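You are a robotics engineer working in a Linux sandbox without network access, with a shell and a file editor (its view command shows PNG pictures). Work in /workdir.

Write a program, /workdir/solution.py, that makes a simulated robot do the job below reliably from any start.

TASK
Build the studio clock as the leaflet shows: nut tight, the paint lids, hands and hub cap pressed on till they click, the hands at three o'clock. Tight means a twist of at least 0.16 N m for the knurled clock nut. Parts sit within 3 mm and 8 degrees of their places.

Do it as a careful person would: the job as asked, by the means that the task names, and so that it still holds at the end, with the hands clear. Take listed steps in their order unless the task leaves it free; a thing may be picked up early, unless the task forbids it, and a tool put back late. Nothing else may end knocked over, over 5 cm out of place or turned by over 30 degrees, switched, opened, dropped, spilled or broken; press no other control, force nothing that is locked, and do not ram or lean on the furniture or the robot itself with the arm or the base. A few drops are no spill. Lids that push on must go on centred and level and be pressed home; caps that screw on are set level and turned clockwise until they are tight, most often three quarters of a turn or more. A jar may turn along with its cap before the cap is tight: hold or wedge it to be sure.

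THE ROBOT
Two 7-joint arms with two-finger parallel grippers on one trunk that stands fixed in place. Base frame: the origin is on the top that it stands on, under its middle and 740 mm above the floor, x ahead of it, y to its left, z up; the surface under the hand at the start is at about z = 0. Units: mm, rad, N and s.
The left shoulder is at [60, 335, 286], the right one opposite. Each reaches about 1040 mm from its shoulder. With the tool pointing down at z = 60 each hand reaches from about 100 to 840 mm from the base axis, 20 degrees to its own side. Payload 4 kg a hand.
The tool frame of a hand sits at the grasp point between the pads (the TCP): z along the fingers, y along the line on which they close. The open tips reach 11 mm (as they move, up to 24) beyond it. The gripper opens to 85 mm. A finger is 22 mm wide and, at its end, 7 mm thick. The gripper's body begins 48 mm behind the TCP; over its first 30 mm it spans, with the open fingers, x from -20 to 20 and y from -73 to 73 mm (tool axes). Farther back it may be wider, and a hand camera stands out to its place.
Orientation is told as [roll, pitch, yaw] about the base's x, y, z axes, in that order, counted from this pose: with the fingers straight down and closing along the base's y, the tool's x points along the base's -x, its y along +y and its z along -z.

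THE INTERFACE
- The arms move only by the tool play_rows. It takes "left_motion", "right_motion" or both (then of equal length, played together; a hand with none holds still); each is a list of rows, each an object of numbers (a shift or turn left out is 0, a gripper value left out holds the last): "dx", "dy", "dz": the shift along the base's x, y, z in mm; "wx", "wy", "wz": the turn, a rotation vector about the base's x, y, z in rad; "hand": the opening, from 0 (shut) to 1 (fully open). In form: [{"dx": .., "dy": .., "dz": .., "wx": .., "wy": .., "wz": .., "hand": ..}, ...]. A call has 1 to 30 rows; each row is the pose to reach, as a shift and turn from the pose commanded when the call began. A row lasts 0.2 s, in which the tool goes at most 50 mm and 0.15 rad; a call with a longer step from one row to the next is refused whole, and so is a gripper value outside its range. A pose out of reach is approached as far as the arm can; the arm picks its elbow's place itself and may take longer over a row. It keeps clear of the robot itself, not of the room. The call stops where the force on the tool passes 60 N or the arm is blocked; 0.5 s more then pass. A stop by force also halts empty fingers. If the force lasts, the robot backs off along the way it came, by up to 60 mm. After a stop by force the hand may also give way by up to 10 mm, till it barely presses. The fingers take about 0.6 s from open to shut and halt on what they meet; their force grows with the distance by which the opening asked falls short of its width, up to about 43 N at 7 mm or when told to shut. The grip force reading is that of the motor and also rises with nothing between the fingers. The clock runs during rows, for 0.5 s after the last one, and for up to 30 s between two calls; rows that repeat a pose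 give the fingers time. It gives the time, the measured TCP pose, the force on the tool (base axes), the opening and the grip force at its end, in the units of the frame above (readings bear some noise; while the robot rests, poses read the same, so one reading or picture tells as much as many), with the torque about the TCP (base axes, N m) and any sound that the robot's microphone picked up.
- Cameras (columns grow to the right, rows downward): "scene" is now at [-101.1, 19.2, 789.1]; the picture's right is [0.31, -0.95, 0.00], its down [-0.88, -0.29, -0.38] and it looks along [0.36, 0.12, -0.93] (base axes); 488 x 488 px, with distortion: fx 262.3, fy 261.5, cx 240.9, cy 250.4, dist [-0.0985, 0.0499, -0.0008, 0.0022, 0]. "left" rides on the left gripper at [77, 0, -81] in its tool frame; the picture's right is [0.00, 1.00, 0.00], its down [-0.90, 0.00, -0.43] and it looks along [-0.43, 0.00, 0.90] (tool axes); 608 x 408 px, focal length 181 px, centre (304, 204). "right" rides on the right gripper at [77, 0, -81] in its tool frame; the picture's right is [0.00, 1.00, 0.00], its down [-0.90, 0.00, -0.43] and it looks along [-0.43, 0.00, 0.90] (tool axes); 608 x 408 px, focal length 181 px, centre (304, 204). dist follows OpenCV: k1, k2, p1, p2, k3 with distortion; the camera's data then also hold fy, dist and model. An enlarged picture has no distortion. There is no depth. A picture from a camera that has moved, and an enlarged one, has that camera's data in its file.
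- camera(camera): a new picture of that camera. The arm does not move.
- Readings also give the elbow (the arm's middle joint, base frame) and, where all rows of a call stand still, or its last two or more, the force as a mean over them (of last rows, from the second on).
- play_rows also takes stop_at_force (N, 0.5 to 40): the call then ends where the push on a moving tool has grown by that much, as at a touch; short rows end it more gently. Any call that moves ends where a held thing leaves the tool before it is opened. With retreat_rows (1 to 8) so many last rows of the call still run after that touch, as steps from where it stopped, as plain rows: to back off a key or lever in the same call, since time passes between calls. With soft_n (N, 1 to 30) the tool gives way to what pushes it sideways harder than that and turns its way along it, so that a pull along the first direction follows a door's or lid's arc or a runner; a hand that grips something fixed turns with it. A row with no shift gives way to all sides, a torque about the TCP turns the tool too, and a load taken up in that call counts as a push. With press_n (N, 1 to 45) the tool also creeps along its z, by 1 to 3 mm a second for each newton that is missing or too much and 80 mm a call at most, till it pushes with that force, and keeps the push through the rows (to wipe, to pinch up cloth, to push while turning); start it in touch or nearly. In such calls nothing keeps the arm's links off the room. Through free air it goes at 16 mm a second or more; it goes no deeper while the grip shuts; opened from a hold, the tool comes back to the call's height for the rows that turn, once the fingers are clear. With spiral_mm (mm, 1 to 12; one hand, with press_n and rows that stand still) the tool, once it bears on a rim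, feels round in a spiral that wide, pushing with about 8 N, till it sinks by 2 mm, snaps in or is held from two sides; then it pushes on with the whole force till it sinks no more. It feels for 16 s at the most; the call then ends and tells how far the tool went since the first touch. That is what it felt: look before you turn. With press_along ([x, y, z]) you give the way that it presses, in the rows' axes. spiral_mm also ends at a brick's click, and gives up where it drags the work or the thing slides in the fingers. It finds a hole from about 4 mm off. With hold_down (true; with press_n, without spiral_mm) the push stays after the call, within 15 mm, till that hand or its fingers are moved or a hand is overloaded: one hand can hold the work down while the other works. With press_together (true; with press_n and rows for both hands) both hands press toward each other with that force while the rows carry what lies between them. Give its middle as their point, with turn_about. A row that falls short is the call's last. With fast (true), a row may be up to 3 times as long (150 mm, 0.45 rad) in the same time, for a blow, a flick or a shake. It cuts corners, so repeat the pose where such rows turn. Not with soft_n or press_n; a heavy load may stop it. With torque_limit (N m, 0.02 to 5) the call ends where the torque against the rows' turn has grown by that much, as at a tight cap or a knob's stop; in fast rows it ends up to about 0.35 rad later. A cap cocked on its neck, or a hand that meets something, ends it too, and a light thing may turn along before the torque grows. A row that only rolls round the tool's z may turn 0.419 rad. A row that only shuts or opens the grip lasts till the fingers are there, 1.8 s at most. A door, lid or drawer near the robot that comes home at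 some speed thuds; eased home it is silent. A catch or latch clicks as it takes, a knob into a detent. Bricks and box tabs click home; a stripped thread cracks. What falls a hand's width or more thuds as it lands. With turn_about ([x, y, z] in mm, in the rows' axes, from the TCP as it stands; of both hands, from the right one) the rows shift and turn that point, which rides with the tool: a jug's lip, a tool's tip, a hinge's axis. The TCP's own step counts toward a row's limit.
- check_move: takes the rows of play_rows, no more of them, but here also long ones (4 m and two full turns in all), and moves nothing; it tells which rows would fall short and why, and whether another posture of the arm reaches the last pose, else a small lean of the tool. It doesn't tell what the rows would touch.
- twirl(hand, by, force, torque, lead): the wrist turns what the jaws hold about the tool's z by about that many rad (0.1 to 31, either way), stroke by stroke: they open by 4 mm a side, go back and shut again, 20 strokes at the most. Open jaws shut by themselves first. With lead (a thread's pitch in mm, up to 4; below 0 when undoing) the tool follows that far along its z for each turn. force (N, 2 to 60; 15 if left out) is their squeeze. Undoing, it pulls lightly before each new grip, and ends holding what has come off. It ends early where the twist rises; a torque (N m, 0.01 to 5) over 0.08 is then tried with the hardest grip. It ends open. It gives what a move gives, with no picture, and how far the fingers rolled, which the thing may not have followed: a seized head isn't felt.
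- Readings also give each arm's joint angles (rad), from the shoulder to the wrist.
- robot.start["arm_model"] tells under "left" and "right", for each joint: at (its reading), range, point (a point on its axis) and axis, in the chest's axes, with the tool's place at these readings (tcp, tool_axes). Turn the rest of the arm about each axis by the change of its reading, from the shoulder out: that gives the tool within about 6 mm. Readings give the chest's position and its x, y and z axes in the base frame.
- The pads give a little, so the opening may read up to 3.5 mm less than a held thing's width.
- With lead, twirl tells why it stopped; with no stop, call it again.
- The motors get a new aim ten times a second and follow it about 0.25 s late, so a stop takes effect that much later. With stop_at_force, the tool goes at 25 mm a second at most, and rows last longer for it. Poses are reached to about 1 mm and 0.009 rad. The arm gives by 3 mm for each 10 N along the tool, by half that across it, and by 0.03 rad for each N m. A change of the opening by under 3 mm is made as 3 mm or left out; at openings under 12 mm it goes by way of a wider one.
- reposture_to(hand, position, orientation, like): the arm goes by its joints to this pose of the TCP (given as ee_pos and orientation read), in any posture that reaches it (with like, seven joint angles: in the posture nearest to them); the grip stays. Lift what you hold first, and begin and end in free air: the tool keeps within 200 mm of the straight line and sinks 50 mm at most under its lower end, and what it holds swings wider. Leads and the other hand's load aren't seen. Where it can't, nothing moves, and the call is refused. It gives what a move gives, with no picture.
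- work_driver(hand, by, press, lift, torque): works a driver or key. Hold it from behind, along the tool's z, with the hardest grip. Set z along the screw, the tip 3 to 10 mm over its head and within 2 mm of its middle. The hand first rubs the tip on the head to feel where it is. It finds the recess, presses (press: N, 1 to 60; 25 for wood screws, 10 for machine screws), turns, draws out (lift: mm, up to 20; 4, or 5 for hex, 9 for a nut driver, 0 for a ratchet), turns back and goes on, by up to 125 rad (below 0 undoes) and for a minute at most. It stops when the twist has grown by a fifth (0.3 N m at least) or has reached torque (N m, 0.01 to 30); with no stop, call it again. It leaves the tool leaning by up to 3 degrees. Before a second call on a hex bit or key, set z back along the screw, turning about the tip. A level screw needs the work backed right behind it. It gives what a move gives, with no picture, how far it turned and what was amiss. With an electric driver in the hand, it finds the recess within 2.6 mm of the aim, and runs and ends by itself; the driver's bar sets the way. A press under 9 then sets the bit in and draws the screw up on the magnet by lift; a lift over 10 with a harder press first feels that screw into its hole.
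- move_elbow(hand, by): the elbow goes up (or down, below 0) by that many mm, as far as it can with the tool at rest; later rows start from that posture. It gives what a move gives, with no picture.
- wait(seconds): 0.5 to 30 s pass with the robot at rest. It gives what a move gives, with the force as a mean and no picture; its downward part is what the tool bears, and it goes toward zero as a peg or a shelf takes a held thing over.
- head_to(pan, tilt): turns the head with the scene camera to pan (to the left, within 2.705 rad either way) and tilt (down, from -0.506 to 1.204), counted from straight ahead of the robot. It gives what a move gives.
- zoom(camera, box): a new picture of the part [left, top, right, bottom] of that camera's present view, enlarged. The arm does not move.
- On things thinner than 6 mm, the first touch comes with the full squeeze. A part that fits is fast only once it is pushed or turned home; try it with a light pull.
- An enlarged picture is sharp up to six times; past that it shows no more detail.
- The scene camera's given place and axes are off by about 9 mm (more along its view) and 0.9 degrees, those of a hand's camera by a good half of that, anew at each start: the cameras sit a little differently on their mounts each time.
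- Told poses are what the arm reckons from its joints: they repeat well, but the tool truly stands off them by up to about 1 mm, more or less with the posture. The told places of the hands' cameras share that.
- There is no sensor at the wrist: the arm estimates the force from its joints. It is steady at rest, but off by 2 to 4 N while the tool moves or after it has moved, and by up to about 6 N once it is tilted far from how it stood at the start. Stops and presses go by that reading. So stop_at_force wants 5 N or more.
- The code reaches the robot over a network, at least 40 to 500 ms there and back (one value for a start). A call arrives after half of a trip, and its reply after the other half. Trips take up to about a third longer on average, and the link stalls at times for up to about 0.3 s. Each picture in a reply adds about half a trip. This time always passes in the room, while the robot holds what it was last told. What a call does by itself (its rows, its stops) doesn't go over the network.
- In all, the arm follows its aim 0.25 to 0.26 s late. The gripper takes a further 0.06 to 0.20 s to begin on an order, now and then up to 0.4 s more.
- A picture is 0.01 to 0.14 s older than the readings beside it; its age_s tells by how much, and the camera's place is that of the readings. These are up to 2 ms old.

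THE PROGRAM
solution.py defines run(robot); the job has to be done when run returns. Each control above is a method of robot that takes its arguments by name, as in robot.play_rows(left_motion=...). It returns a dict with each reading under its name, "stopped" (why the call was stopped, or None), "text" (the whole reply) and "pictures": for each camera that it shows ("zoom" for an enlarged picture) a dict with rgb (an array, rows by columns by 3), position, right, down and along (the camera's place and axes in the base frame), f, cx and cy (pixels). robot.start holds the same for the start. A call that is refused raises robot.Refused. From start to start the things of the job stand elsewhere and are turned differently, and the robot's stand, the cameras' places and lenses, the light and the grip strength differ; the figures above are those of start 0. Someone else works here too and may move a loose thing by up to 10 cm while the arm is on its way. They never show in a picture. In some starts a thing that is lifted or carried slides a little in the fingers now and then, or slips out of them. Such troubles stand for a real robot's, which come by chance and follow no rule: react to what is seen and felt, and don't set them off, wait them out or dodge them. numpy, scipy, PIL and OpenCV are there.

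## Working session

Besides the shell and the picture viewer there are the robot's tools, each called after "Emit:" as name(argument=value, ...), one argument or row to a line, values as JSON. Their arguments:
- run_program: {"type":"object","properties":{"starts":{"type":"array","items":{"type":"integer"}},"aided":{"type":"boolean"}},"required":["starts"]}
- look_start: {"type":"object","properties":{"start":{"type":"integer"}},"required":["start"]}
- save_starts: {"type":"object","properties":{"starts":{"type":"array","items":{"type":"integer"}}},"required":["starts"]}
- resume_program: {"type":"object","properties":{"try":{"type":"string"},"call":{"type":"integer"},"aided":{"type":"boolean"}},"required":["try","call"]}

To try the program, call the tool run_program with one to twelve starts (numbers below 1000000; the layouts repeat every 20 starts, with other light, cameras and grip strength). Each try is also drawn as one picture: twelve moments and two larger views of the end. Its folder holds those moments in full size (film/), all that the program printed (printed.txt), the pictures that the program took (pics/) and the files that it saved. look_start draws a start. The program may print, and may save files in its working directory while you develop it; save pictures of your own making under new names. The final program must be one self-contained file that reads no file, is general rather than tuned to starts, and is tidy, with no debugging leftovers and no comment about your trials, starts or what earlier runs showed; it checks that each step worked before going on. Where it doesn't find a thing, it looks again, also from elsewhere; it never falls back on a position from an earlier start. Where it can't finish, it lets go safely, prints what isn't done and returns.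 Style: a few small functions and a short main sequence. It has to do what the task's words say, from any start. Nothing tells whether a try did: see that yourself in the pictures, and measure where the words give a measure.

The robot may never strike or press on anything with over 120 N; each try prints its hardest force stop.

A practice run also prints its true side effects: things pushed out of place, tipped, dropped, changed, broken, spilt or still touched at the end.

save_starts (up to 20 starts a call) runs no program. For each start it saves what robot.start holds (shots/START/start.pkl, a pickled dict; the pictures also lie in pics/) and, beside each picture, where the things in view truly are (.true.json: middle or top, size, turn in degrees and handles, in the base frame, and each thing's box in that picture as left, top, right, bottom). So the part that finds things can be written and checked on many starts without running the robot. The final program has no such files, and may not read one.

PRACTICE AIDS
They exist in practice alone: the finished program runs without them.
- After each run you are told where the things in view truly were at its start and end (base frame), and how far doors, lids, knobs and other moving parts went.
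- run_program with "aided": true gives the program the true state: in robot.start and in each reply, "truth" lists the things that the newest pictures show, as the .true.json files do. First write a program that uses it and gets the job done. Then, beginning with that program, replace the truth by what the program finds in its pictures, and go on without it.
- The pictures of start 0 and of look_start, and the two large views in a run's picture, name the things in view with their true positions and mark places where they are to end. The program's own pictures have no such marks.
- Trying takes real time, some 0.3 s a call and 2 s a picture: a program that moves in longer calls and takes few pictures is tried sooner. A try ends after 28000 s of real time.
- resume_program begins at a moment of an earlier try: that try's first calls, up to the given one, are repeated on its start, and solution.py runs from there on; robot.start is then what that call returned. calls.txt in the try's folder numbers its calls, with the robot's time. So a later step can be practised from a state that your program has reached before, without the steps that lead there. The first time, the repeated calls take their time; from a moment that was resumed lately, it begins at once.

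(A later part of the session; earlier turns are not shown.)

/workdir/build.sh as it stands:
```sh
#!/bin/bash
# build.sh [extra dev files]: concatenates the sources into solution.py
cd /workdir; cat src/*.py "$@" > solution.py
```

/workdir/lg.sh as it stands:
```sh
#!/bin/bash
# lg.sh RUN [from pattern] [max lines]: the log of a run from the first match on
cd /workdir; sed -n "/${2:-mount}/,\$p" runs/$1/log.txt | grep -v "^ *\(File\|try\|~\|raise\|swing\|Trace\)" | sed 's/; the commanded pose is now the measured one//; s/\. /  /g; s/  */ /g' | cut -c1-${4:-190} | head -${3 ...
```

Emit:
resume_program(
  try="068_start132",
  call=690,
  aided=true,
)

```text
start 132: the program ran to its end; ended at 1735 s after 142 calls; force stops 0; side effects: none; picture: runs/070_start132/film.png
truly, at the start (base frame, mm): clock back middle [202.0, 125.0, 15.0], turned 81.0 degrees; clock movement middle [438.0, 49.0, 31.0], turned 22.0 degrees; rubber gasket middle [240.0, -60.0, 17.0], turned -90.0 degrees; wooden palette middle [286.0, 411.0, 34.0], turned 8.0 degrees; brass washer middle [290.0, -60.0, 17.0], turned -90.0 degrees; knurled clock nut middle [348.0, -67.0, 13.0], turned -75.0 degrees; yellow paint lid middle [187.0, -37.0, 11.0], turned -120.0 degrees; orange paint lid middle [207.0, -299.0, 11.0], turned -74.0 degrees; red paint lid middle [299.0, -324.0, 11.0], turned 47.0 degrees; pink paint lid middle [372.0, -155.0, 11.0], turned -98.0 degrees; purple paint lid middle [225.0, -197.0, 11.0], turned -166.0 degrees; blue paint lid middle [322.0, -242.0, 11.0], turned -110.0 degrees; teal paint lid middle [306.0, -149.0, 11.0], turned -82.0 degrees; green paint lid middle [535.0, -120.0, 11.0], turned -20.0 degrees; brown paint lid middle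 [69.0, -143.0, 11.0], turned -75.0 degrees; black paint lid middle [457.0, -185.0, 11.0], turned -100.0 degrees
truly, at the end (base frame, mm): clock back middle [184.0, 137.0, 15.0], turned -117.0 degrees; wooden palette middle [200.0, 169.0, 26.0], turned -117.0 degrees; brass washer middle [184.0, 137.0, 31.0], turned 1.0 degrees; knurled clock nut middle [183.0, 137.0, 36.0], turned -81.0 degrees; yellow paint lid middle [255.0, 100.0, 36.0], turned -103.0 degrees; orange paint lid middle [227.0, 70.0, 36.0], turned -117.0 degrees; red paint lid middle [188.0, 57.0, 36.0], turned 95.0 degrees; pink paint lid middle [147.0, 66.0, 36.0], turned -110.0 degrees; purple paint lid middle [117.0, 93.0, 36.0], turned -134.0 degrees; blue paint lid middle [104.0, 133.0, 36.0], turned -92.0 degrees; teal paint lid middle [112.0, 173.0, 36.0], turned -65.0 degrees; green paint lid middle [140.0, 204.0, 36.0], turned -32.0 degrees; brown paint lid middle [179.0, 217.0, 36.0], turned -131.0 degrees; black paint lid middle [220.0, 208.0, 36.0], turned -97.0 degrees; grey paint lid middle [251.0, 180.0, 36.0], turned 148.0 degrees; white paint lid middle [264.0, 141.0, 36.0], turned -123.0 degrees
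built 20 cpu 37
```

```bash
cd /workdir && ./lg.sh 070_start132 "mount hub cap" 110
```

```text
 mount hub cap #677 t1400
 look_for hub cap #677 t1400
 find_clock #677 t1400
 loc seek_clock v1 s0.78 [ 201.86 125.81 -0.44 -116.66 0 ] d [ 0.7 -0.47 -0.39] 0.3
 loc seek_clock v2 s0.76 [ 201.91 125.75 -0.33 -116.67 0 ] d [-2.79 0.77 -0.33] 13.3
 seek_clock True [ 201.86 125.81 -0.44 -116.66 0 ]
 stance_over left [201.23 125.89 82 1.57 0 ]
 loc sight_clock v3 s0.86 [ 202.01 125.48 0.58 -116.91 0.26] d [ 0.15 -0.33 1.02] -0.2
 loc offset v4 s0.63 [ 201.38 119.51 61.08 -116.91 0 ] d [ 0 -6.05 0 ] 0.0
 sits False
 survey #686 t1425
 survey hub 0.43[287 53.] wall 720.0
 bring hub cap #706 t1456
 choose 8.2 right [286.7 52.56 1.67 -0.52 0 ] [201.38 125.56 62.78 -1.52 0 ] final True 
 refind True 0.49 [290.17 54.72 0 0 0 ]
 choose 8.3 right [290.17 54.72 1.7 -0.52 0 ] [201.38 125.56 62.78 -1.52 0 ] final True 
 make_room hub cap #713 t1474
 stance_over right [201.38 125.56 82 -0.47 0 ]
 loc sight_clock v5 s0.86 [ 201.33 126.23 -0.04 -116.93 0.07] d [-0.68 0.75 -0.62] -0.0
 lower -0.0 [200.8 126.32 54.78 -0.48 0 ] F[-0.8 -1.1 0.1] o21.6 
 grip 0 -> [200.8 126.32 54.98 -0.48 0 ] F[-0.7 -1.1 0.4] o14.4 
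 move fell short [182.79 137.62 54.92 -0.48 -0.01] F[ 6.8 -2.7 0.3] o14.4 q[ 0.83 0.86 -0.83 1.66 0.75 0.97 0.73]
 grip 22 -> [182.95 137.64 54.85 -0.48 -0.01] F[ 1.5 0.7 -0.4] o22.1 
 move fell short [179.14 139.19 90.6 -0.47 0 ] F[-0.4 -0.4 -0.8] o22.1 q[ 0.81 0.81 -0.87 1.64 0.7 1.03 0.77]
 find_clock #723 t1496
 loc seek_clock v6 s0.78 [ 183.76 136.85 -0.34 -116.87 0 ] d [ 4.08 -1.88 -0.3 ] 0.1
 loc seek_clock v7 s0.78 [ 183.7 136.93 -0.41 -116.89 0 ] d [ 0.62 3.01 -0.41] 13.1
 seek_clock True [ 183.76 136.85 -0.34 -116.87 0 ]
 bring hub cap #728 t1512
 choose 2.6 left [290.28 54.53 1.7 2.09 0.1 ] [182.92 136.86 61.86 0.32 0.1 ] final True 
 refind True 0.74 [285.31 57.24 0 0 0 ]
 choose 0.5 right [285.31 57.24 1.7 -0.79 0 ] [183.13 136.93 61.86 -1.52 0 ] final True 
 refind True 0.76 [284.63 57.77 0 0 0 ]
 choose 0.0 right [284.63 57.77 1.7 -0.79 0 ] [183.13 136.93 61.86 -1.52 0 ] final True 
 take hub cap #742 t1546
 loc measure v8 s0.44 [285.73 56.94 -1.54 0 0 ] d [ 1.1 -0.83 -1.54] 0.0
 crossing [284.71 57.85 0.81]
 tumbled v9 v10 0.76 [289.38 60.92 5.54] axis [-0.83 -0.55 -0.02]
 choose_righting 5.6 right [284.91 58.61 0.6 -0.99 0.2 ] [385.38 75.84 1.67 -1.05 0.2 ]
 lower -0.3 [284.38 58.4 0.28 -0.98 0.2 ] F[-0.2 0.6 1.6] o26.4 
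 grip 0 -> [284.58 58.7 0.58 -0.98 0.2 ] F[-0.3 0.6 1.1] o12.0 
 set_down right hub cap #749 t1574
 lower 0.4 [385.37 76.32 1.08 -1.04 0.2 ] F[ 0.2 -0.8 0.4] o12.0 
 grip 21 -> [385.49 76.31 1.18 -1.05 0.2 ] F[ 0.1 -0.9 0.5] o21.1 
 bring hub cap #753 t1581
 choose 1.1 right [385.78 75.64 1.7 -1.07 0 ] [183.13 136.93 61.86 -1.52 0 ] final True 
 refind True 0.72 [386.18 75.33 0 -61.18 0 ]
 choose 0.0 right [386.18 75.33 1.7 -1.07 0 ] [183.13 136.93 61.86 -1.52 0 ] final True 
 take hub cap #757 t1585
 loc measure v11 s0.40 [386.49 74.61 -2.49 -61.18 0 ] d [ 0.32 -0.71 -2.49] 0.0
 crossing [386.16 75.3 -1.16]
 tumbled v12 v13 0.74 [390.88 78.18 4.92] axis [-0.86 -0.51 -0.01]
 choose_righting 2.6 left [389.74 77.5 0.6 0.54 -0.6 ] [416.34 167.32 -5.11 1.05 0.8 ]
 lower -0.1 [389.91 77.98 0.5 0.54 -0.6 ] F[3.2 3.1 2 ] o25.9 
 grip 0 -> [389.81 77.98 0.7 0.54 -0.6 ] F[3.1 3.1 2.4] o12.7 
 set_down left hub cap #769 t1632
 lower 1.1 [415.88 167.84 0.07 1.05 0.8 ] F[2.7 1.8 6.7] o12.7 
 grip 21 -> [417.01 167.1 0.08 1.05 0.8 ] F[4 0.3 6.5] o20.9 
 bring hub cap #773 t1643
 choose 3.1 right [414.44 165.37 9.7 -2.89 0 ] [183.13 136.93 61.86 -1.52 0 ] final True 
 refind True 0.94 [412.29 164.06 2.72 -45.4 0 ]
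 choose 0.1 right [412.29 164.06 4.42 -2.89 0 ] [183.13 136.93 61.86 -1.52 0 ] final True 
 take hub cap #782 t1666
 loc measure v14 s0.90 [412.29 164.14 -0.44 -45.4 0 ] d [ 0 0.09 -3.16] 0.0
 crossing [412.23 164.1 -0.58]
 lower 0.1 [412.33 164.38 1.2 -2.89 0 ] F[-0.7 -0.7 0 ] o25.9 
 grip 0 -> [412.33 164.38 1.1 -2.89 0 ] F[-0.4 -0.6 -0.1] o12.7 
 hover right hub cap #787 t1677
 loc check_hold v15 s0.71 [183.05 137.86 75.82 33.32 0.16] d [-0.21 0.78 0 ] 0.0
 held v16 s0.81 [-0 -0.22 1.09] [0 0 0.]
 loc sight_clock v17 s0.88 [ 183.67 137.44 0.21 -117.13 0.17] d [-0.09 0.6 0.55] -0.3
 insert right hub cap #790 t1682
 lower 0.0 [183.57 136.96 64.38 -1.51 -0 ] F[ 0.9 -0.6 0 ] o12.7 
 press 17 None [183.73 137.19 61.87 -1.52 0 ] F[ 0.1 -2.8 17.6] o12.7 
 press 25 None [183.53 137.68 60.13 -1.52 0.01] F[ 0.2 -2.3 25.5] o12.7 
 press 1.5 None [183.31 135.88 60.42 -1.52 0.01] F[0.2 2.1 1.3] o12.7 
 grip 21 -> [183.31 135.33 60.35 -1.52 0.01] F[ 1.1 -0.6 1.6] o20.9 
 tamp hub cap #797 t1698
 stance_over right [183.04 137.53 82 -1.52 0 ]
 loc sight_clock v18 s0.86 [ 183.49 136.85 0.37 -116.99 0.2 ] d [-0.18 -0.59 0.16] 0.1
 lower -0.4 [183.24 136.57 74.35 -1.52 -0.01] F[-0.5 0.3 2.6] o0.0 
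 press 22 None [183.72 138.17 72.92 -1.52 0.01] F[-0.9 -0.7 21.5] o0.0 
 press 30 None [183.8 137.87 71.87 -1.52 0 ] F[-0.6 -3 30.6] o0.0 heard: snap
 press 1.5 None [183.36 134.14 72.2 -1.52 -0.02] F[-0.2 -0.8 1.5] o0.0 
 grip 12 -> [183.31 134.86 72.21 -1.52 -0.02] F[-0.8 -0.2 -0.2] o12.0 
 grip 40 -> [182.43 137.5 81.5 -1.52 0 ] F[ 0.1 -0.2 -0.7] o40.1 
 loc sight_clock v19 s0.88 [ 183.53 137.23 0.29 -117.1 0.18] d [ 0.04 0.38 -0.08] -0.1
 loc offset v20 s0.67 [ 183.24 137.73 60.79 -117.1 0 ] d [0.34 0.42 0 ] 0.0
 sits True
 grip 85 -> [182.5 137.4 81.5 -1.52 0 ] F[ 0.1 -0.4 -0.7] o85.2 
 loc sight_clock v21 s0.89 [ 183.58 137.29 0.21 -117.11 0.21] d [ 0.05 0.06 -0.08] -0.0
 loc offset v22 s0.69 [ 183.18 137.48 43.91 -116.84 0 ] d [0.23 0.1 0 ] 0.3
 offset [0.25 0 ]
 sits True
 loc sight_clock v23 s0.89 [ 183.58 137.28 0.21 -117.11 0.19] d [ 0.01 -0.01 -0.01] 0.0
 loc offset v24 s0.77 [183.25 137.54 52.51 -28.82 0 ] d [0.3 0.18 0 ] -1.7
 offset [ 0.35 -0.03]
 sits True
 loc sight_clock v25 s0.90 [ 183.56 137.29 0.2 -117.12 0.18] d [-0.02 0.01 -0 ] -0.0
 loc offset v26 s0.61 [ 183.35 137.68 60.7 -117.12 0 ] d [0.41 0.31 0 ] 0.0
 sits True
```

View /workdir/runs/070_start132/film.png

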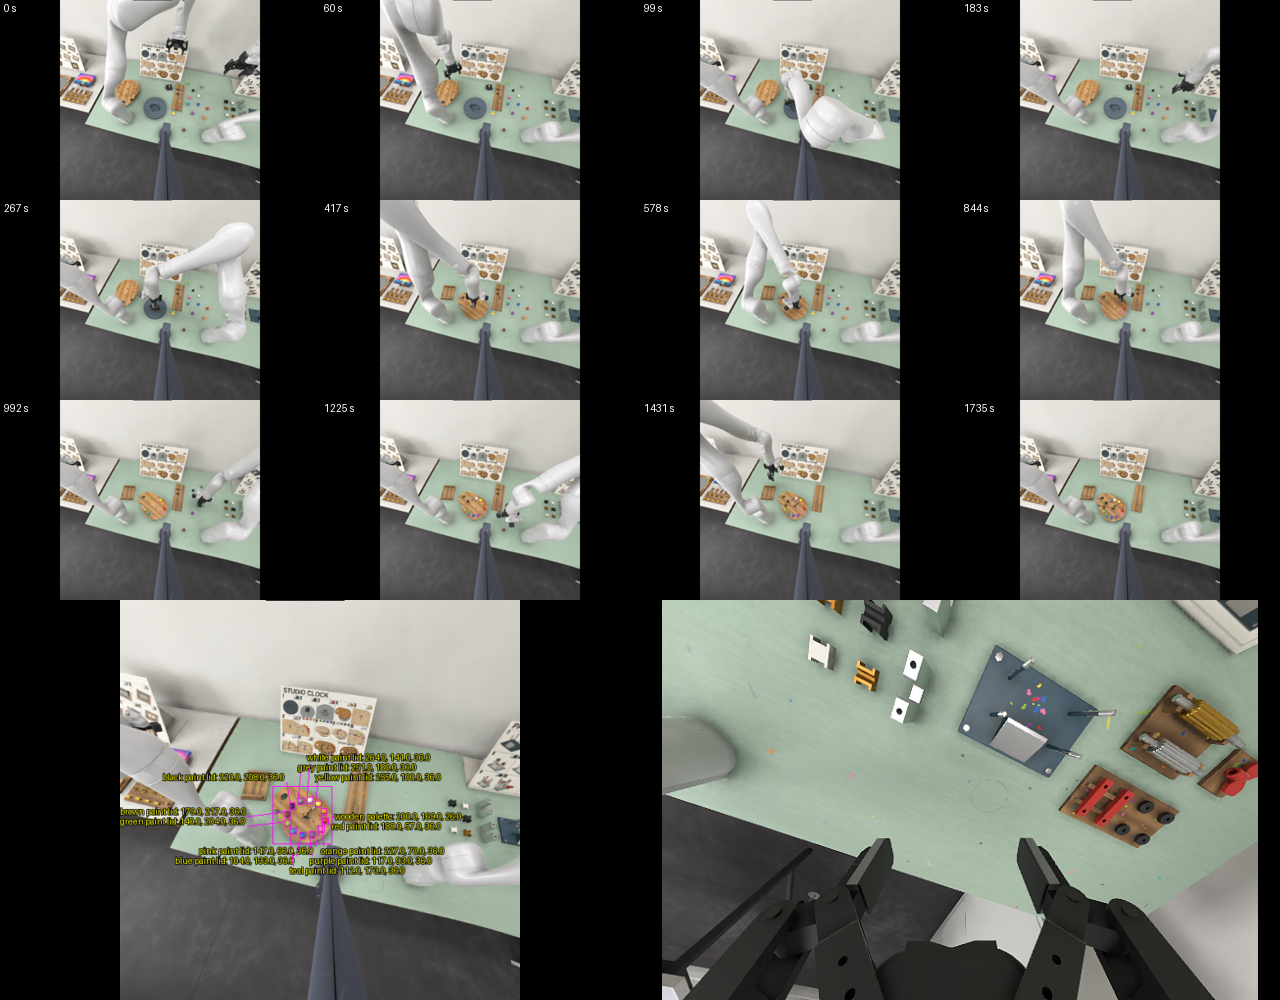

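```bash
cd /workdir && cp -r src tmp/src_070 && ./build.sh dev/trace.py dev/drop.py
```

```text
(no output)
```

Emit:
run_program(
  starts=[0,5,11,17,3,7],
  aided=true,
)

```text
start 0: the program ran to its end; ended at 1028 s after 490 calls; force stops 0; side effects: none; picture: runs/071_start0/film.png
truly, at the start (base frame, mm): clock back middle [269.0, 181.0, 15.0], turned 96.0 degrees; clock movement middle [465.0, -249.0, 31.0], turned -164.0 degrees; rubber gasket middle [240.0, -10.0, 17.0], turned -90.0 degrees; wooden palette middle [317.0, 469.0, 34.0], turned 17.0 degrees; brass washer middle [290.0, -10.0, 17.0], turned -90.0 degrees; knurled clock nut middle [331.0, 14.0, 13.0], turned 11.0 degrees; yellow paint lid middle [146.0, 33.0, 11.0], turned -41.0 degrees; orange paint lid middle [179.0, -164.0, 11.0], turned 160.0 degrees; red paint lid middle [356.0, -208.0, 11.0], turned 40.0 degrees; pink paint lid middle [365.0, -90.0, 11.0], turned -104.0 degrees; purple paint lid middle [206.0, -248.0, 11.0], turned -165.0 degrees; blue paint lid middle [347.0, -157.0, 11.0], turned -76.0 degrees; teal paint lid middle [191.0, 27.0, 11.0], turned -101.0 degrees; green paint lid middle [416.0, -96.0, 11.0], turned -118.0 degrees; brown paint lid middle [217.0, -116.0, 11.0], turned -62.0 degrees; black paint lid middle [417.0, -161.0, 11.0], turned -83.0 degrees
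truly, at the end (base frame, mm): clock movement middle [271.0, 236.0, 35.0], turned 38.0 degrees; wooden palette middle [246.0, 209.0, 26.0], turned 38.0 degrees; brass washer middle [275.0, 232.0, 41.0], turned -29.0 degrees; knurled clock nut middle [331.0, 14.0, 13.0], turned 11.0 degrees; yellow paint lid middle [146.0, 33.0, 11.0], turned -41.0 degrees; orange paint lid middle [179.0, -164.0, 11.0], turned 160.0 degrees; red paint lid middle [356.0, -208.0, 11.0], turned 40.0 degrees; pink paint lid middle [365.0, -90.0, 11.0], turned -104.0 degrees; purple paint lid middle [206.0, -248.0, 11.0], turned -165.0 degrees; blue paint lid middle [347.0, -157.0, 11.0], turned -76.0 degrees; teal paint lid middle [191.0, 27.0, 11.0], turned -101.0 degrees; green paint lid middle [416.0, -96.0, 11.0], turned -118.0 degrees; brown paint lid middle [217.0, -116.0, 11.0], turned -62.0 degrees; black paint lid middle [417.0, -161.0, 11.0], turned -83.0 degrees; grey paint lid middle [322.0, -256.0, 11.0], turned -161.0 degrees; white paint lid middle [260.0, -181.0, 11.0], turned -110.0 degrees
GAVE UP washer
Stopped: the washer is not where it was. Not fitted: washer, nut, pink lid, red lid, orange lid, yellow lid, green lid, teal lid, blue lid, purple lid, white lid, grey lid, black lid, brown lid, hour hand, minute hand, hub cap
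built 3 cpu 150

start 5: the program ran to its end; ended at 2692 s after 1457 calls; force stops 1, the hardest at 60 N; side effects: none; picture: runs/071_start5/film.png
truly, at the start (base frame, mm): clock back middle [297.0, 248.0, 15.0], turned -64.0 degrees; clock movement middle [496.0, -143.0, 31.0], turned 103.0 degrees; rubber gasket middle [226.0, 38.0, 17.0], turned -87.0 degrees; wooden palette middle [275.0, 524.0, 34.0], turned -7.0 degrees; brass washer middle [275.0, 41.0, 17.0], turned -87.0 degrees; knurled clock nut middle [337.0, 2.0, 13.0], turned -110.0 degrees; yellow paint lid middle [110.0, 11.0, 11.0], turned 61.0 degrees; orange paint lid middle [155.0, -96.0, 11.0], turned -77.0 degrees; red paint lid middle [253.0, -46.0, 11.0], turned 73.0 degrees; pink paint lid middle [368.0, -50.0, 11.0], turned -91.0 degrees; purple paint lid middle [375.0, -201.0, 11.0], turned 38.0 degrees; blue paint lid middle [370.0, -151.0, 11.0], turned 2.0 degrees; teal paint lid middle [303.0, -50.0, 11.0], turned -99.0 degrees; green paint lid middle [414.0, -52.0, 11.0], turned -93.0 degrees; brown paint lid middle [282.0, -178.0, 11.0], turned 65.0 degrees; black paint lid middle [485.0, -78.0, 11.0], turned -96.0 degrees
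truly, at the end (base frame, mm): wooden palette middle [264.0, 237.0, 26.0], turned 17.0 degrees; brass washer middle [299.0, 248.0, 31.0], turned -134.0 degrees; knurled clock nut middle [298.0, 247.0, 36.0], turned -49.0 degrees; yellow paint lid middle [275.0, 324.0, 36.0], turned 19.0 degrees; orange paint lid middle [317.0, 325.0, 36.0], turned -135.0 degrees; red paint lid middle [353.0, 306.0, 36.0], turned 75.0 degrees; pink paint lid middle [375.0, 271.0, 36.0], turned -29.0 degrees; purple paint lid middle [376.0, 229.0, 36.0], turned 40.0 degrees; blue paint lid middle [357.0, 193.0, 36.0], turned -168.0 degrees; teal paint lid middle [321.0, 171.0, 36.0], turned -141.0 degrees; green paint lid middle [280.0, 170.0, 36.0], turned -90.0 degrees; brown paint lid middle [244.0, 189.0, 36.0], turned 52.0 degrees; black paint lid middle [222.0, 224.0, 36.0], turned -43.0 degrees; grey paint lid middle [413.0, 104.0, 12.0], turned -20.0 degrees; white paint lid middle [240.0, 302.0, 36.0], turned 145.0 degrees; short clock hand middle [311.0, 251.0, 48.0], turned 17.0 degrees
GAVE UP grey lid
built 20 cpu 394

start 11: the program ran to its end; ended at 2309 s after 1353 calls; force stops 0; side effects: none; picture: runs/071_start11/film.png
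truly, at the start (base frame, mm): clock back middle [300.0, 218.0, 15.0], turned 170.0 degrees; clock movement middle [575.0, -75.0, 31.0], turned 148.0 degrees; rubber gasket middle [240.0, 40.0, 17.0], turned -90.0 degrees; wooden palette middle [252.0, 501.0, 34.0], turned 1.0 degrees; brass washer middle [290.0, 40.0, 17.0], turned -90.0 degrees; knurled clock nut middle [337.0, 8.0, 13.0], turned -114.0 degrees; yellow paint lid middle [115.0, 15.0, 11.0], turned 127.0 degrees; orange paint lid middle [267.0, -95.0, 11.0], turned -48.0 degrees; red paint lid middle [466.0, -106.0, 11.0], turned 123.0 degrees; pink paint lid middle [346.0, -52.0, 11.0], turned -86.0 degrees; purple paint lid middle [335.0, -200.0, 11.0], turned -116.0 degrees; blue paint lid middle [278.0, -153.0, 11.0], turned 89.0 degrees; teal paint lid middle [175.0, -34.0, 11.0], turned -120.0 degrees; green paint lid middle [462.0, -49.0, 11.0], turned 87.0 degrees; brown paint lid middle [192.0, -82.0, 11.0], turned -116.0 degrees; black paint lid middle [417.0, -130.0, 11.0], turned -100.0 degrees
truly, at the end (base frame, mm): clock back middle [299.0, 219.0, 15.0], turned -99.0 degrees; clock movement middle [305.0, 219.0, 35.0], turned -99.0 degrees; wooden palette middle [305.0, 255.0, 26.0], turned -99.0 degrees; brass washer middle [299.0, 220.0, 31.0], turned 35.0 degrees; knurled clock nut middle [299.0, 219.0, 36.0], turned -151.0 degrees; yellow paint lid middle [379.0, 208.0, 36.0], turned -137.0 degrees; orange paint lid middle [362.0, 170.0, 36.0], turned -57.0 degrees; red paint lid middle [329.0, 145.0, 36.0], turned 33.0 degrees; pink paint lid middle [288.0, 140.0, 36.0], turned -50.0 degrees; purple paint lid middle [250.0, 157.0, 36.0], turned -94.0 degrees; blue paint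 lid middle [225.0, 190.0, 36.0], turned 143.0 degrees; teal paint lid middle [220.0, 232.0, 36.0], turned -99.0 degrees; green paint lid middle [237.0, 269.0, 36.0], turned 64.0 degrees; brown paint lid middle [270.0, 294.0, 36.0], turned 74.0 degrees; black paint lid middle [312.0, 299.0, 36.0], turned -65.0 degrees; grey paint lid middle [350.0, 282.0, 36.0], turned -159.0 degrees
GAVE UP hub cap
Stopped: the right arm was stopped: fell short. Not fitted: hub cap
built 19 cpu 269

start 17: the program ran to its end; ended at 1468 s after 874 calls; force stops 0; side effects: none; picture: runs/071_start17/film.png
truly, at the start (base frame, mm): clock back middle [359.0, 284.0, 15.0], turned -109.0 degrees; clock movement middle [497.0, -110.0, 31.0], turned 34.0 degrees; rubber gasket middle [214.0, 65.0, 17.0], turned -87.0 degrees; wooden palette middle [293.0, 563.0, 34.0], turned 1.0 degrees; brass washer middle [264.0, 68.0, 17.0], turned -87.0 degrees; knurled clock nut middle [321.0, 83.0, 13.0], turned -28.0 degrees; yellow paint lid middle [223.0, -30.0, 11.0], turned -103.0 degrees; orange paint lid middle [162.0, -129.0, 11.0], turned 114.0 degrees; red paint lid middle [355.0, -180.0, 11.0], turned 17.0 degrees; pink paint lid middle [353.0, -26.0, 11.0], turned -89.0 degrees; purple paint lid middle [323.0, -257.0, 11.0], turned 27.0 degrees; blue paint lid middle [340.0, -89.0, 11.0], turned -94.0 degrees; teal paint lid middle [310.0, -21.0, 11.0], turned -93.0 degrees; green paint lid middle [395.0, -42.0, 11.0], turned -72.0 degrees; brown paint lid middle [94.0, 61.0, 11.0], turned 21.0 degrees; black paint lid middle [420.0, -100.0, 11.0], turned -116.0 degrees
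truly, at the end (base frame, mm): wooden palette middle [337.0, 313.0, 26.0], turned -56.0 degrees; brass washer middle [357.0, 283.0, 31.0], turned -132.0 degrees; knurled clock nut middle [357.0, 283.0, 36.0], turned -75.0 degrees; yellow paint lid middle [424.0, 328.0, 36.0], turned -3.0 degrees; orange paint lid middle [437.0, 289.0, 36.0], turned 58.0 degrees; red paint lid middle [429.0, 248.0, 36.0], turned 66.0 degrees; pink paint lid middle [402.0, 217.0, 36.0], turned -67.0 degrees; purple paint lid middle [362.0, 204.0, 36.0], turned -28.0 degrees; blue paint lid middle [322.0, 212.0, 36.0], turned -69.0 degrees; teal paint lid middle [291.0, 239.0, 36.0], turned -71.0 degrees; green paint lid middle [277.0, 278.0, 36.0], turned -38.0 degrees; brown paint lid middle [286.0, 319.0, 36.0], turned -81.0 degrees; black paint lid middle [313.0, 350.0, 36.0], turned -112.0 degrees; grey paint lid middle [352.0, 363.0, 36.0], turned 76.0 degrees; white paint lid middle [393.0, 355.0, 36.0], turned 67.0 degrees; short clock hand middle [365.0, 273.0, 48.0], turned -56.0 degrees
built 20 cpu 179

start 3: the program ran to its end; ended at 2224 s after 1190 calls; force stops 0; side effects: none; picture: runs/071_start3/film.png
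truly, at the start (base frame, mm): clock back middle [301.0, 399.0, 15.0], turned 156.0 degrees; clock movement middle [10.0, 132.0, 31.0], turned 55.0 degrees; rubber gasket middle [190.0, 190.0, 17.0], turned -90.0 degrees; wooden palette middle [197.0, 714.0, 34.0], turned 18.0 degrees; brass washer middle [240.0, 190.0, 17.0], turned -90.0 degrees; knurled clock nut middle [287.0, 190.0, 13.0], turned -90.0 degrees; yellow paint lid middle [186.0, 94.0, 11.0], turned -78.0 degrees; orange paint lid middle [78.0, 32.0, 11.0], turned -49.0 degrees; red paint lid middle [355.0, 10.0, 11.0], turned 81.0 degrees; pink paint lid middle [303.0, 108.0, 11.0], turned -90.0 degrees; purple paint lid middle [219.0, -33.0, 11.0], turned -10.0 degrees; blue paint lid middle [309.0, 57.0, 11.0], turned -53.0 degrees; teal paint lid middle [262.0, 102.0, 11.0], turned -97.0 degrees; green paint lid middle [345.0, 106.0, 11.0], turned -93.0 degrees; brown paint lid middle [153.0, 22.0, 11.0], turned -96.0 degrees; black paint lid middle [440.0, 51.0, 11.0], turned -116.0 degrees
truly, at the end (base frame, mm): wooden palette middle [297.0, 433.0, 26.0], turned -82.0 degrees; brass washer middle [302.0, 397.0, 31.0], turned -114.0 degrees; knurled clock nut middle [302.0, 397.0, 36.0], turned -153.0 degrees; yellow paint lid middle [381.0, 408.0, 36.0], turned 104.0 degrees; orange paint lid middle [376.0, 367.0, 36.0], turned -116.0 degrees; red paint lid middle [351.0, 334.0, 36.0], turned 88.0 degrees; pink paint lid middle [313.0, 318.0, 36.0], turned -83.0 degrees; purple paint lid middle [272.0, 323.0, 36.0], turned 28.0 degrees; blue paint lid middle [239.0, 349.0, 36.0], turned -46.0 degrees; teal paint lid middle [223.0, 387.0, 36.0], turned -74.0 degrees; green paint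 lid middle [228.0, 428.0, 36.0], turned 80.0 degrees; brown paint lid middle [253.0, 461.0, 36.0], turned -59.0 degrees; black paint lid middle [291.0, 477.0, 36.0], turned -111.0 degrees; grey paint lid middle [332.0, 472.0, 36.0], turned -73.0 degrees; white paint lid middle [365.0, 447.0, 36.0], turned 94.0 degrees; short clock hand middle [304.0, 384.0, 48.0], turned -83.0 degrees
built 20 cpu 282

start 7: the program ran to its end; ended at 3180 s after 1348 calls; force stops 1, the hardest at 60 N; side effects: none; picture: runs/071_start7/film.png
truly, at the start (base frame, mm): clock back middle [267.0, 279.0, 15.0], turned -109.0 degrees; clock movement middle [507.0, -45.0, 31.0], turned 142.0 degrees; rubber gasket middle [132.0, 53.0, 17.0], turned -88.0 degrees; wooden palette middle [337.0, 547.0, 34.0], turned 1.0 degrees; knurled clock nut middle [184.0, 11.0, 13.0], turned 110.0 degrees; yellow paint lid middle [167.0, -40.0, 11.0], turned -164.0 degrees; orange paint lid middle [100.0, -83.0, 11.0], turned -95.0 degrees; red paint lid middle [430.0, -146.0, 11.0], turned 70.0 degrees; pink paint lid middle [486.0, 36.0, 11.0], turned -3.0 degrees; purple paint lid middle [338.0, -201.0, 11.0], turned 21.0 degrees; blue paint lid middle [351.0, -123.0, 11.0], turned -78.0 degrees; teal paint lid middle [226.0, -62.0, 11.0], turned -56.0 degrees; green paint lid middle [346.0, -53.0, 11.0], turned -104.0 degrees; brown paint lid middle [258.0, -126.0, 11.0], turned -4.0 degrees; black paint lid middle [431.0, -57.0, 11.0], turned -126.0 degrees; grey paint lid middle [317.0, -249.0, 11.0], turned -146.0 degrees
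truly, at the end (base frame, mm): clock back middle [269.0, 281.0, 15.0], turned -121.0 degrees; wooden palette middle [288.0, 312.0, 26.0], turned -122.0 degrees; knurled clock nut middle [268.0, 281.0, 36.0], turned -11.0 degrees; yellow paint lid middle [336.0, 238.0, 36.0], turned -16.0 degrees; orange paint lid middle [306.0, 210.0, 36.0], turned -67.0 degrees; red paint lid middle [265.0, 201.0, 36.0], turned 103.0 degrees; pink paint lid middle [226.0, 214.0, 36.0], turned 75.0 degrees; purple paint lid middle [198.0, 244.0, 36.0], turned 133.0 degrees; blue paint lid middle [189.0, 284.0, 36.0], turned 143.0 degrees; teal paint lid middle [201.0, 324.0, 36.0], turned 13.0 degrees; green paint lid middle [231.0, 352.0, 36.0], turned -74.0 degrees; brown paint lid middle [272.0, 361.0, 36.0], turned 8.0 degrees; black paint lid middle [311.0, 349.0, 36.0], turned -113.0 degrees; grey paint lid middle [339.0, 318.0, 36.0], turned -88.0 degrees; white paint lid middle [349.0, 278.0, 36.0], turned 61.0 degrees; short clock hand middle [261.0, 270.0, 48.0], turned -123.0 degrees
GAVE UP hub cap
Stopped: the fingers found no room beside the hub cap. Not fitted: hub cap
built 19 cpu 356
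```

```bash
cd /workdir && ./lg.sh 071_start0 "mount palette" 120 200
```

```text
 mount palette #116 t281
 bring palette #116 t281
 face_clock #116 t281
 best_clock_pose [275.06 232.61 0.07 94.82 0 ] -> [275.06 232.61 0 34.82 0 ]
 loc sight_clock v29 s0.96 [274.93 232.34 -0.28 94.67 0.18] d [-0.13 -0.27 -0.35] -0.1
 lower 0.2 [274.94 232.42 4.88 0.08 -0 ] F[ 0 -0.1 3 ] o64.3 
 grip 0 -> [275.04 232.82 5.18 0.08 -0 ] F[-0.4 -0.4 5.4] o56.1 
 grip 64 -> [275.51 231.97 4.08 -0.96 0 ] F[-0.9 0 1.5] o64.3 
 loc sight_clock v30 s0.99 [274.54 232.42 -0.1 37.77 0.05] d [-0.46 0.03 -0.1 ] 2.4
 choose 0.8 left [304.01 427.25 24.86 3.97 0 ] [248.53 168.23 16.9 4.32 0 ] final True 
 sight_shaft left #132 t319
 loc sight_clock v31 s0.99 [274.18 231.96 0.22 38.11 0.16] d [-0.37 -0.46 0.32] 0.3
 loc sight_shaft v32 s0.85 [274.55 231.72 4.22 38.11 0 ] d [-0.03 -0.17 0 ] 0.0
 sight_shaft [ 0.14 -0.42]
 refind True 0.82 [350.06 479.49 28.6 17.32 0 ]
 choose 0.3 left [303.08 428.55 24.1 3.97 0 ] [248.53 167.54 17.22 4.33 0 ] final True 
 take palette #138 t329
 loc measure v33 s1.00 [350.13 479.84 28.52 17.31 0 ] d [ 0.07 0.35 -0.09] -0.0
 crossing [350.27 479.78 29.68]
 lower -0.1 [303.53 429.57 25.1 3.97 0 ] F[0.3 0.1 0.8] o73.1 
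 grip 0 -> [303.77 429.36 26.08 3.97 -0 ] F[ 0.4 -0.6 5.6] o65.6 
 hover left palette #143 t339
 loc check_hold v34 s1.00 [274.36 232.26 79.33 37.7 0.22] d [ 0.23 0.3 -1.29] -0.2
 held v35 s0.99 [0.18 0.1 1.29] [-0 -0 0.]
 insert left palette #145 t344
 lower 0.2 [248.53 168.25 58.67 4.33 -0 ] F[-0.2 -0.6 -2.6] o65.6 
 loc check_hold v36 s1.00 [274.42 232.04 61.02 37.72 0.24] d [-0.25 -0.01 0.09] 0.0
 held v37 s1.00 [-0.06 -0.21 -0.1 ] [ 0 -0 -0.]
 insert left palette #148 t348
 move fell short [249.36 167.48 38.47 4.33 0.01] F[-1.2 -0.9 5.6] o65.6 q[ 0.67 0.4 -0.06 2.46 0.12 0.29 -2.02]
 move fell short [249.89 167.49 38.05 4.33 0.01] F[ 0.8 -1.6 8.9] o65.6 q[ 0.66 0.4 -0.07 2.46 0.11 0.28 -2.02]
 lower 1.6 [249.89 167.49 38.05 4.33 0.01] F[ 0.8 -1.6 8.9] o65.6 
 loc check_hold v38 s0.98 [275.44 231.78 42.16 38.12 1.37] d [0.01 0.26 1.28] -0.1
 held v39 s0.98 [ 0.13 -0.11 -1.28] [0 0.02 0 ]
 move fell short [246.87 168.55 38.67 4.33 -0.02] F[-0.4 0.4 -3.3] o65.6 q[ 0.59 0.39 -0.12 2.48 0.09 0.27 -1.97]
 move fell short [250.18 168.06 38.68 4.34 -0 ] F[-0.2 -1 1.3] o65.6 q[ 0.61 0.4 -0.11 2.46 0.15 0.28 -2.05]
 lower 1.2 [249.98 167.9 37.7 4.34 0.01] F[-0.1 -0.7 7 ] o65.6 
 loc check_hold v40 s0.99 [275.56 232.05 42.33 38.19 1.65] d [0.1 0.11 1.48] -0.1
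 held v41 s0.99 [ 0.08 0.05 -1.48] [0 0.02 0 ]
 move fell short [248.5 167.85 40.08 4.34 -0.01] F[ 0.1 0.3 -2.9] o65.6 q[ 0.59 0.39 -0.13 2.46 0.14 0.28 -2.04]
 lower 0.1 [247.64 168.03 36.55 4.32 -0.01] F[-1.3 0.3 -2.2] o65.6 
 loc check_hold v42 s1.00 [273.86 232.11 40.01 37.7 0.88] d [0.01 0.29 1.32] 0.1
 held v43 s1.00 [ 0.14 -0.11 -1.32] [ 0 0.02 -0 ]
 lower 1.8 [249.53 167.06 38.25 4.33 0.01] F[-2.1 0 1.2] o65.6 
 loc check_hold v44 s0.98 [275.65 230.99 42.13 37.73 1.47] d [0.05 0.12 1.05] -0.0
 held v45 s0.98 [ 0.07 -0.01 -1.05] [0 0.02 0 ]
 lower 1.5 [249.18 168.34 37.95 4.33 0.01] F[-0.7 -2 3 ] o65.6 
 loc check_hold v46 s0.99 [275.3 232.32 42.16 37.68 1.51] d [0.12 0.14 1.39] -0.1
 held v47 s0.99 [ 0.1 0.01 -1.39] [0 0.02 0 ]
 lower 1.2 [248.47 167.17 37.63 4.33 0.01] F[ 0 -1.1 1 ] o65.6 
 loc check_hold v48 s0.98 [274.45 231.1 41.88 37.66 1.52] d [-0.14 0.15 1.34] -0.0
 held v49 s0.98 [ 0.05 -0.2 -1.34] [0 0.02 0 ]
 lower 1.5 [250.77 168.39 37.92 4.33 0.01] F[-1.5 0.7 1.6] o65.6 
 loc check_hold v50 s0.99 [276.71 232.19 42.39 37.74 1.58] d [-0.07 -0.03 1.47] -0.1
 held v51 s0.98 [-0.03 -0.08 -1.48] [0 0.02 0 ]
 lower -0.6 [246.49 168.39 35.88 4.33 -0 ] F[-0.1 0.2 -3.4] o65.6 
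 loc check_hold v52 s1.00 [272.6 232.42 39.64 37.71 1.07] d [0.1 0.17 1.45] -0.1
 held v53 s0.99 [ 0.11 0.02 -1.46] [0 0.02 0 ]
 lower 1.5 [250.03 166.81 37.92 4.33 0.01] F[-1 -0.1 2.1] o65.6 
 loc check_hold v54 s0.98 [276.08 230.76 42.36 37.71 1.61] d [-0.02 0.14 1.45] -0.1
 held v55 s0.99 [ 0.07 -0.07 -1.45] [0 0.02 0 ]
 lower 1.5 [248.27 169.79 37.92 4.33 0.01] F[-0.8 0.1 3.2] o65.6 
 loc check_hold v56 s0.99 [274.57 233.67 42.49 37.69 1.59] d [0.29 0.04 1.57] -0.1
 held v57 s0.99 [ 0.09 0.24 -1.58] [0 0.02 0 ]
 lower 1.2 [248.77 166.39 37.62 4.33 0.01] F[-1.3 -0.4 2.8] o65.6 
 loc check_hold v58 s0.98 [274.47 230.26 42 37.68 1.64] d [-0.3 0.04 1.38] -0.1
 held v59 s0.98 [-0.04 -0.32 -1.39] [0 0.02 0 ]
 lower 1.2 [249.94 169.32 37.7 4.33 0.01] F[-1.3 -0.4 2 ] o65.6 
 loc check_hold v60 s0.99 [275.99 233.33 42.3 37.84 1.74] d [0.12 0.15 1.44] -0.0
 held v61 s0.99 [ 0.11 0.04 -1.45] [0 0.02 0 ]
 lower -0.3 [247.18 167.61 36.2 4.33 0 ] F[ 0.8 0.2 -1.9] o65.6 
 loc check_hold v62 s0.99 [273.17 231.73 39.89 37.76 1.3 ] d [-0 0.26 1.26] -0.1
 held v63 s0.99 [ 0.13 -0.12 -1.27] [0 0.02 0 ]
 !! TROUBLE the palette does not go in
 recover palette #204 t424
 set_down left palette #204 t424
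 lower 1.6 [303.1 428.76 26.76 3.97 -0 ] F[-1 -1.5 3.2] o65.6 
 grip 73 -> [303.09 428.58 26.92 3.97 -0.01] F[-0.7 1 -2 ] o72.8 
 find_clock #209 t436
 loc seek_clock v64 s0.94 [275.21 229.41 0.41 36.97 0 ] d [ 1.03 -2.56 0.19] -1.1
 loc seek_clock v65 s0.93 [275.28 229.45 0.35 37.72 0 ] d [-0.47 -0.01 0.35] 37.7
 loc seek_clock v66 s0.21 [268.62 368.78 0.11 5.27 0 ] d [ 3.09 19.38 0.11] 5.3
 loc seek_clock v67 s0.19 [350.48 330.35 0.01 -98.12 0 ] d [-18.64 18.62 0.01] -98.1
 seek_clock True [275.21 229.41 0.41 36.97 0 ]
 bring palette #212 t445
 face_clock #212 t445
 best_clock_pose [275.21 229.41 0.41 36.97 0 ] -> [275.21 229.41 0 36.97 0 ]
 choose 0.6 left [302.86 428.54 25 3.96 0 ] [248.28 165.5 17.41 4.31 0 ] final True 
 sight_shaft left #215 t451
 loc sight_clock v68 s0.99 [274.33 232.01 0.46 38.12 0.11] d [-0.87 2.6 0.05] 1.1
 loc sight_shaft v69 s0.86 [274.46 231.16 4.46 38.12 0 ] d [-0.25 -0.6 0 ] 0.0
 sight_shaft [-0.42 -0.74]
 refind True 0.82 [349.98 479.02 28.55 17.3 0 ]
 choose 0.3 left [302.99 428.08 24.05 3.97 0 ] [248.57 167.28 17.46 4.33 0 ] final True 
 take palette #221 t461
 loc measure v70 s1.00 [349.68 479.36 28.44 17.32 0 ] d [-0.3 0.34 -0.11] 0.0
 crossing [349.87 479.21 28.78]
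 lower -0.1 [303.08 428.05 24.19 3.97 0 ] F[-0.7 -0.2 -0.2] o72.8 
 grip 0 -> [303.62 428.12 26.29 3.97 0 ] F[-0.8 -1 6.7] o65.6 
 hover left palette #226 t471
 loc check_hold v71 s0.99 [274.22 231.74 81.24 37.84 0.1 ] d [0.36 0.32 0.19] -0.2
 held v72 s0.98 [ 0.21 0.21 -0.19] [-0 -0 0.]
 insert left palette #228 t476
 lower -0.3 [248.76 167.37 57.93 4.33 0.01] F[-1.7 -0.1 -2 ] o65.6 
 loc check_hold v73 s1.00 [274.74 231.38 60.6 37.82 0.23] d [-0.22 -0.18 -0.42] -0.0
 held v74 s1.00 [-0.13 -0.13 0.41] [-0 0 0.]
 insert left palette #231 t481
 move fell short [249.61 166.68 38.55 4.33 0.01] F[ 0.2 -1.2 4.5] o65.6 q[ 0.68 0.4 -0.06 2.46 0.14 0.29 -2.06]
 lower 2.3 [249.61 166.68 38.55 4.33 0.01] F[ 0.2 -1.2 4.5] o65.6 
 move fell short [247.05 167.53 41 4.33 -0.01] F[-0.5 0.5 -3.6] o65.6 q[ 0.61 0.39 -0.11 2.46 0.11 0.29 -2.01]
 move fell short [250.4 167.02 38.25 4.33 0.01] F[ 0.6 -0.7 3.5] o65.6 q[ 0.67 0.4 -0.07 2.45 0.13 0.29 -2.04]
 lower 2.0 [250.4 167.02 38.25 4.33 0.01] F[ 0.6 -0.7 3.5] o65.6 
 move fell short [248.01 167.86 41.1 4.33 -0.01] F[-0.5 -0.4 -3.5] o65.6 q[ 0.62 0.39 -0.1 2.47 0.11 0.28 -2.01]
 lower -0.4 [247.82 167.18 35.78 4.33 -0 ] F[ 0 -0.1 -1.5] o65.6 
 loc check_hold v75 s1.00 [273.42 231.26 38.11 38.18 0.24] d [-0.27 -0.26 -0.15] 0.1
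 held v76 s1.00 [-0.17 -0.17 0.13] [ 0 0 -0.]
 insert left palette #245 t501
 lower 0.5 [247.92 167.68 23.68 4.33 -0 ] F[-0.7 1.3 -1.7] o65.6 
 loc check_hold v77 s0.95 [273.44 231.96 25.99 38.18 0.25] d [-0.35 -0.06 -0.17] 0.1
 held v78 s0.96 [-0.09 -0.32 0.17] [ 0 0 -0.]
```

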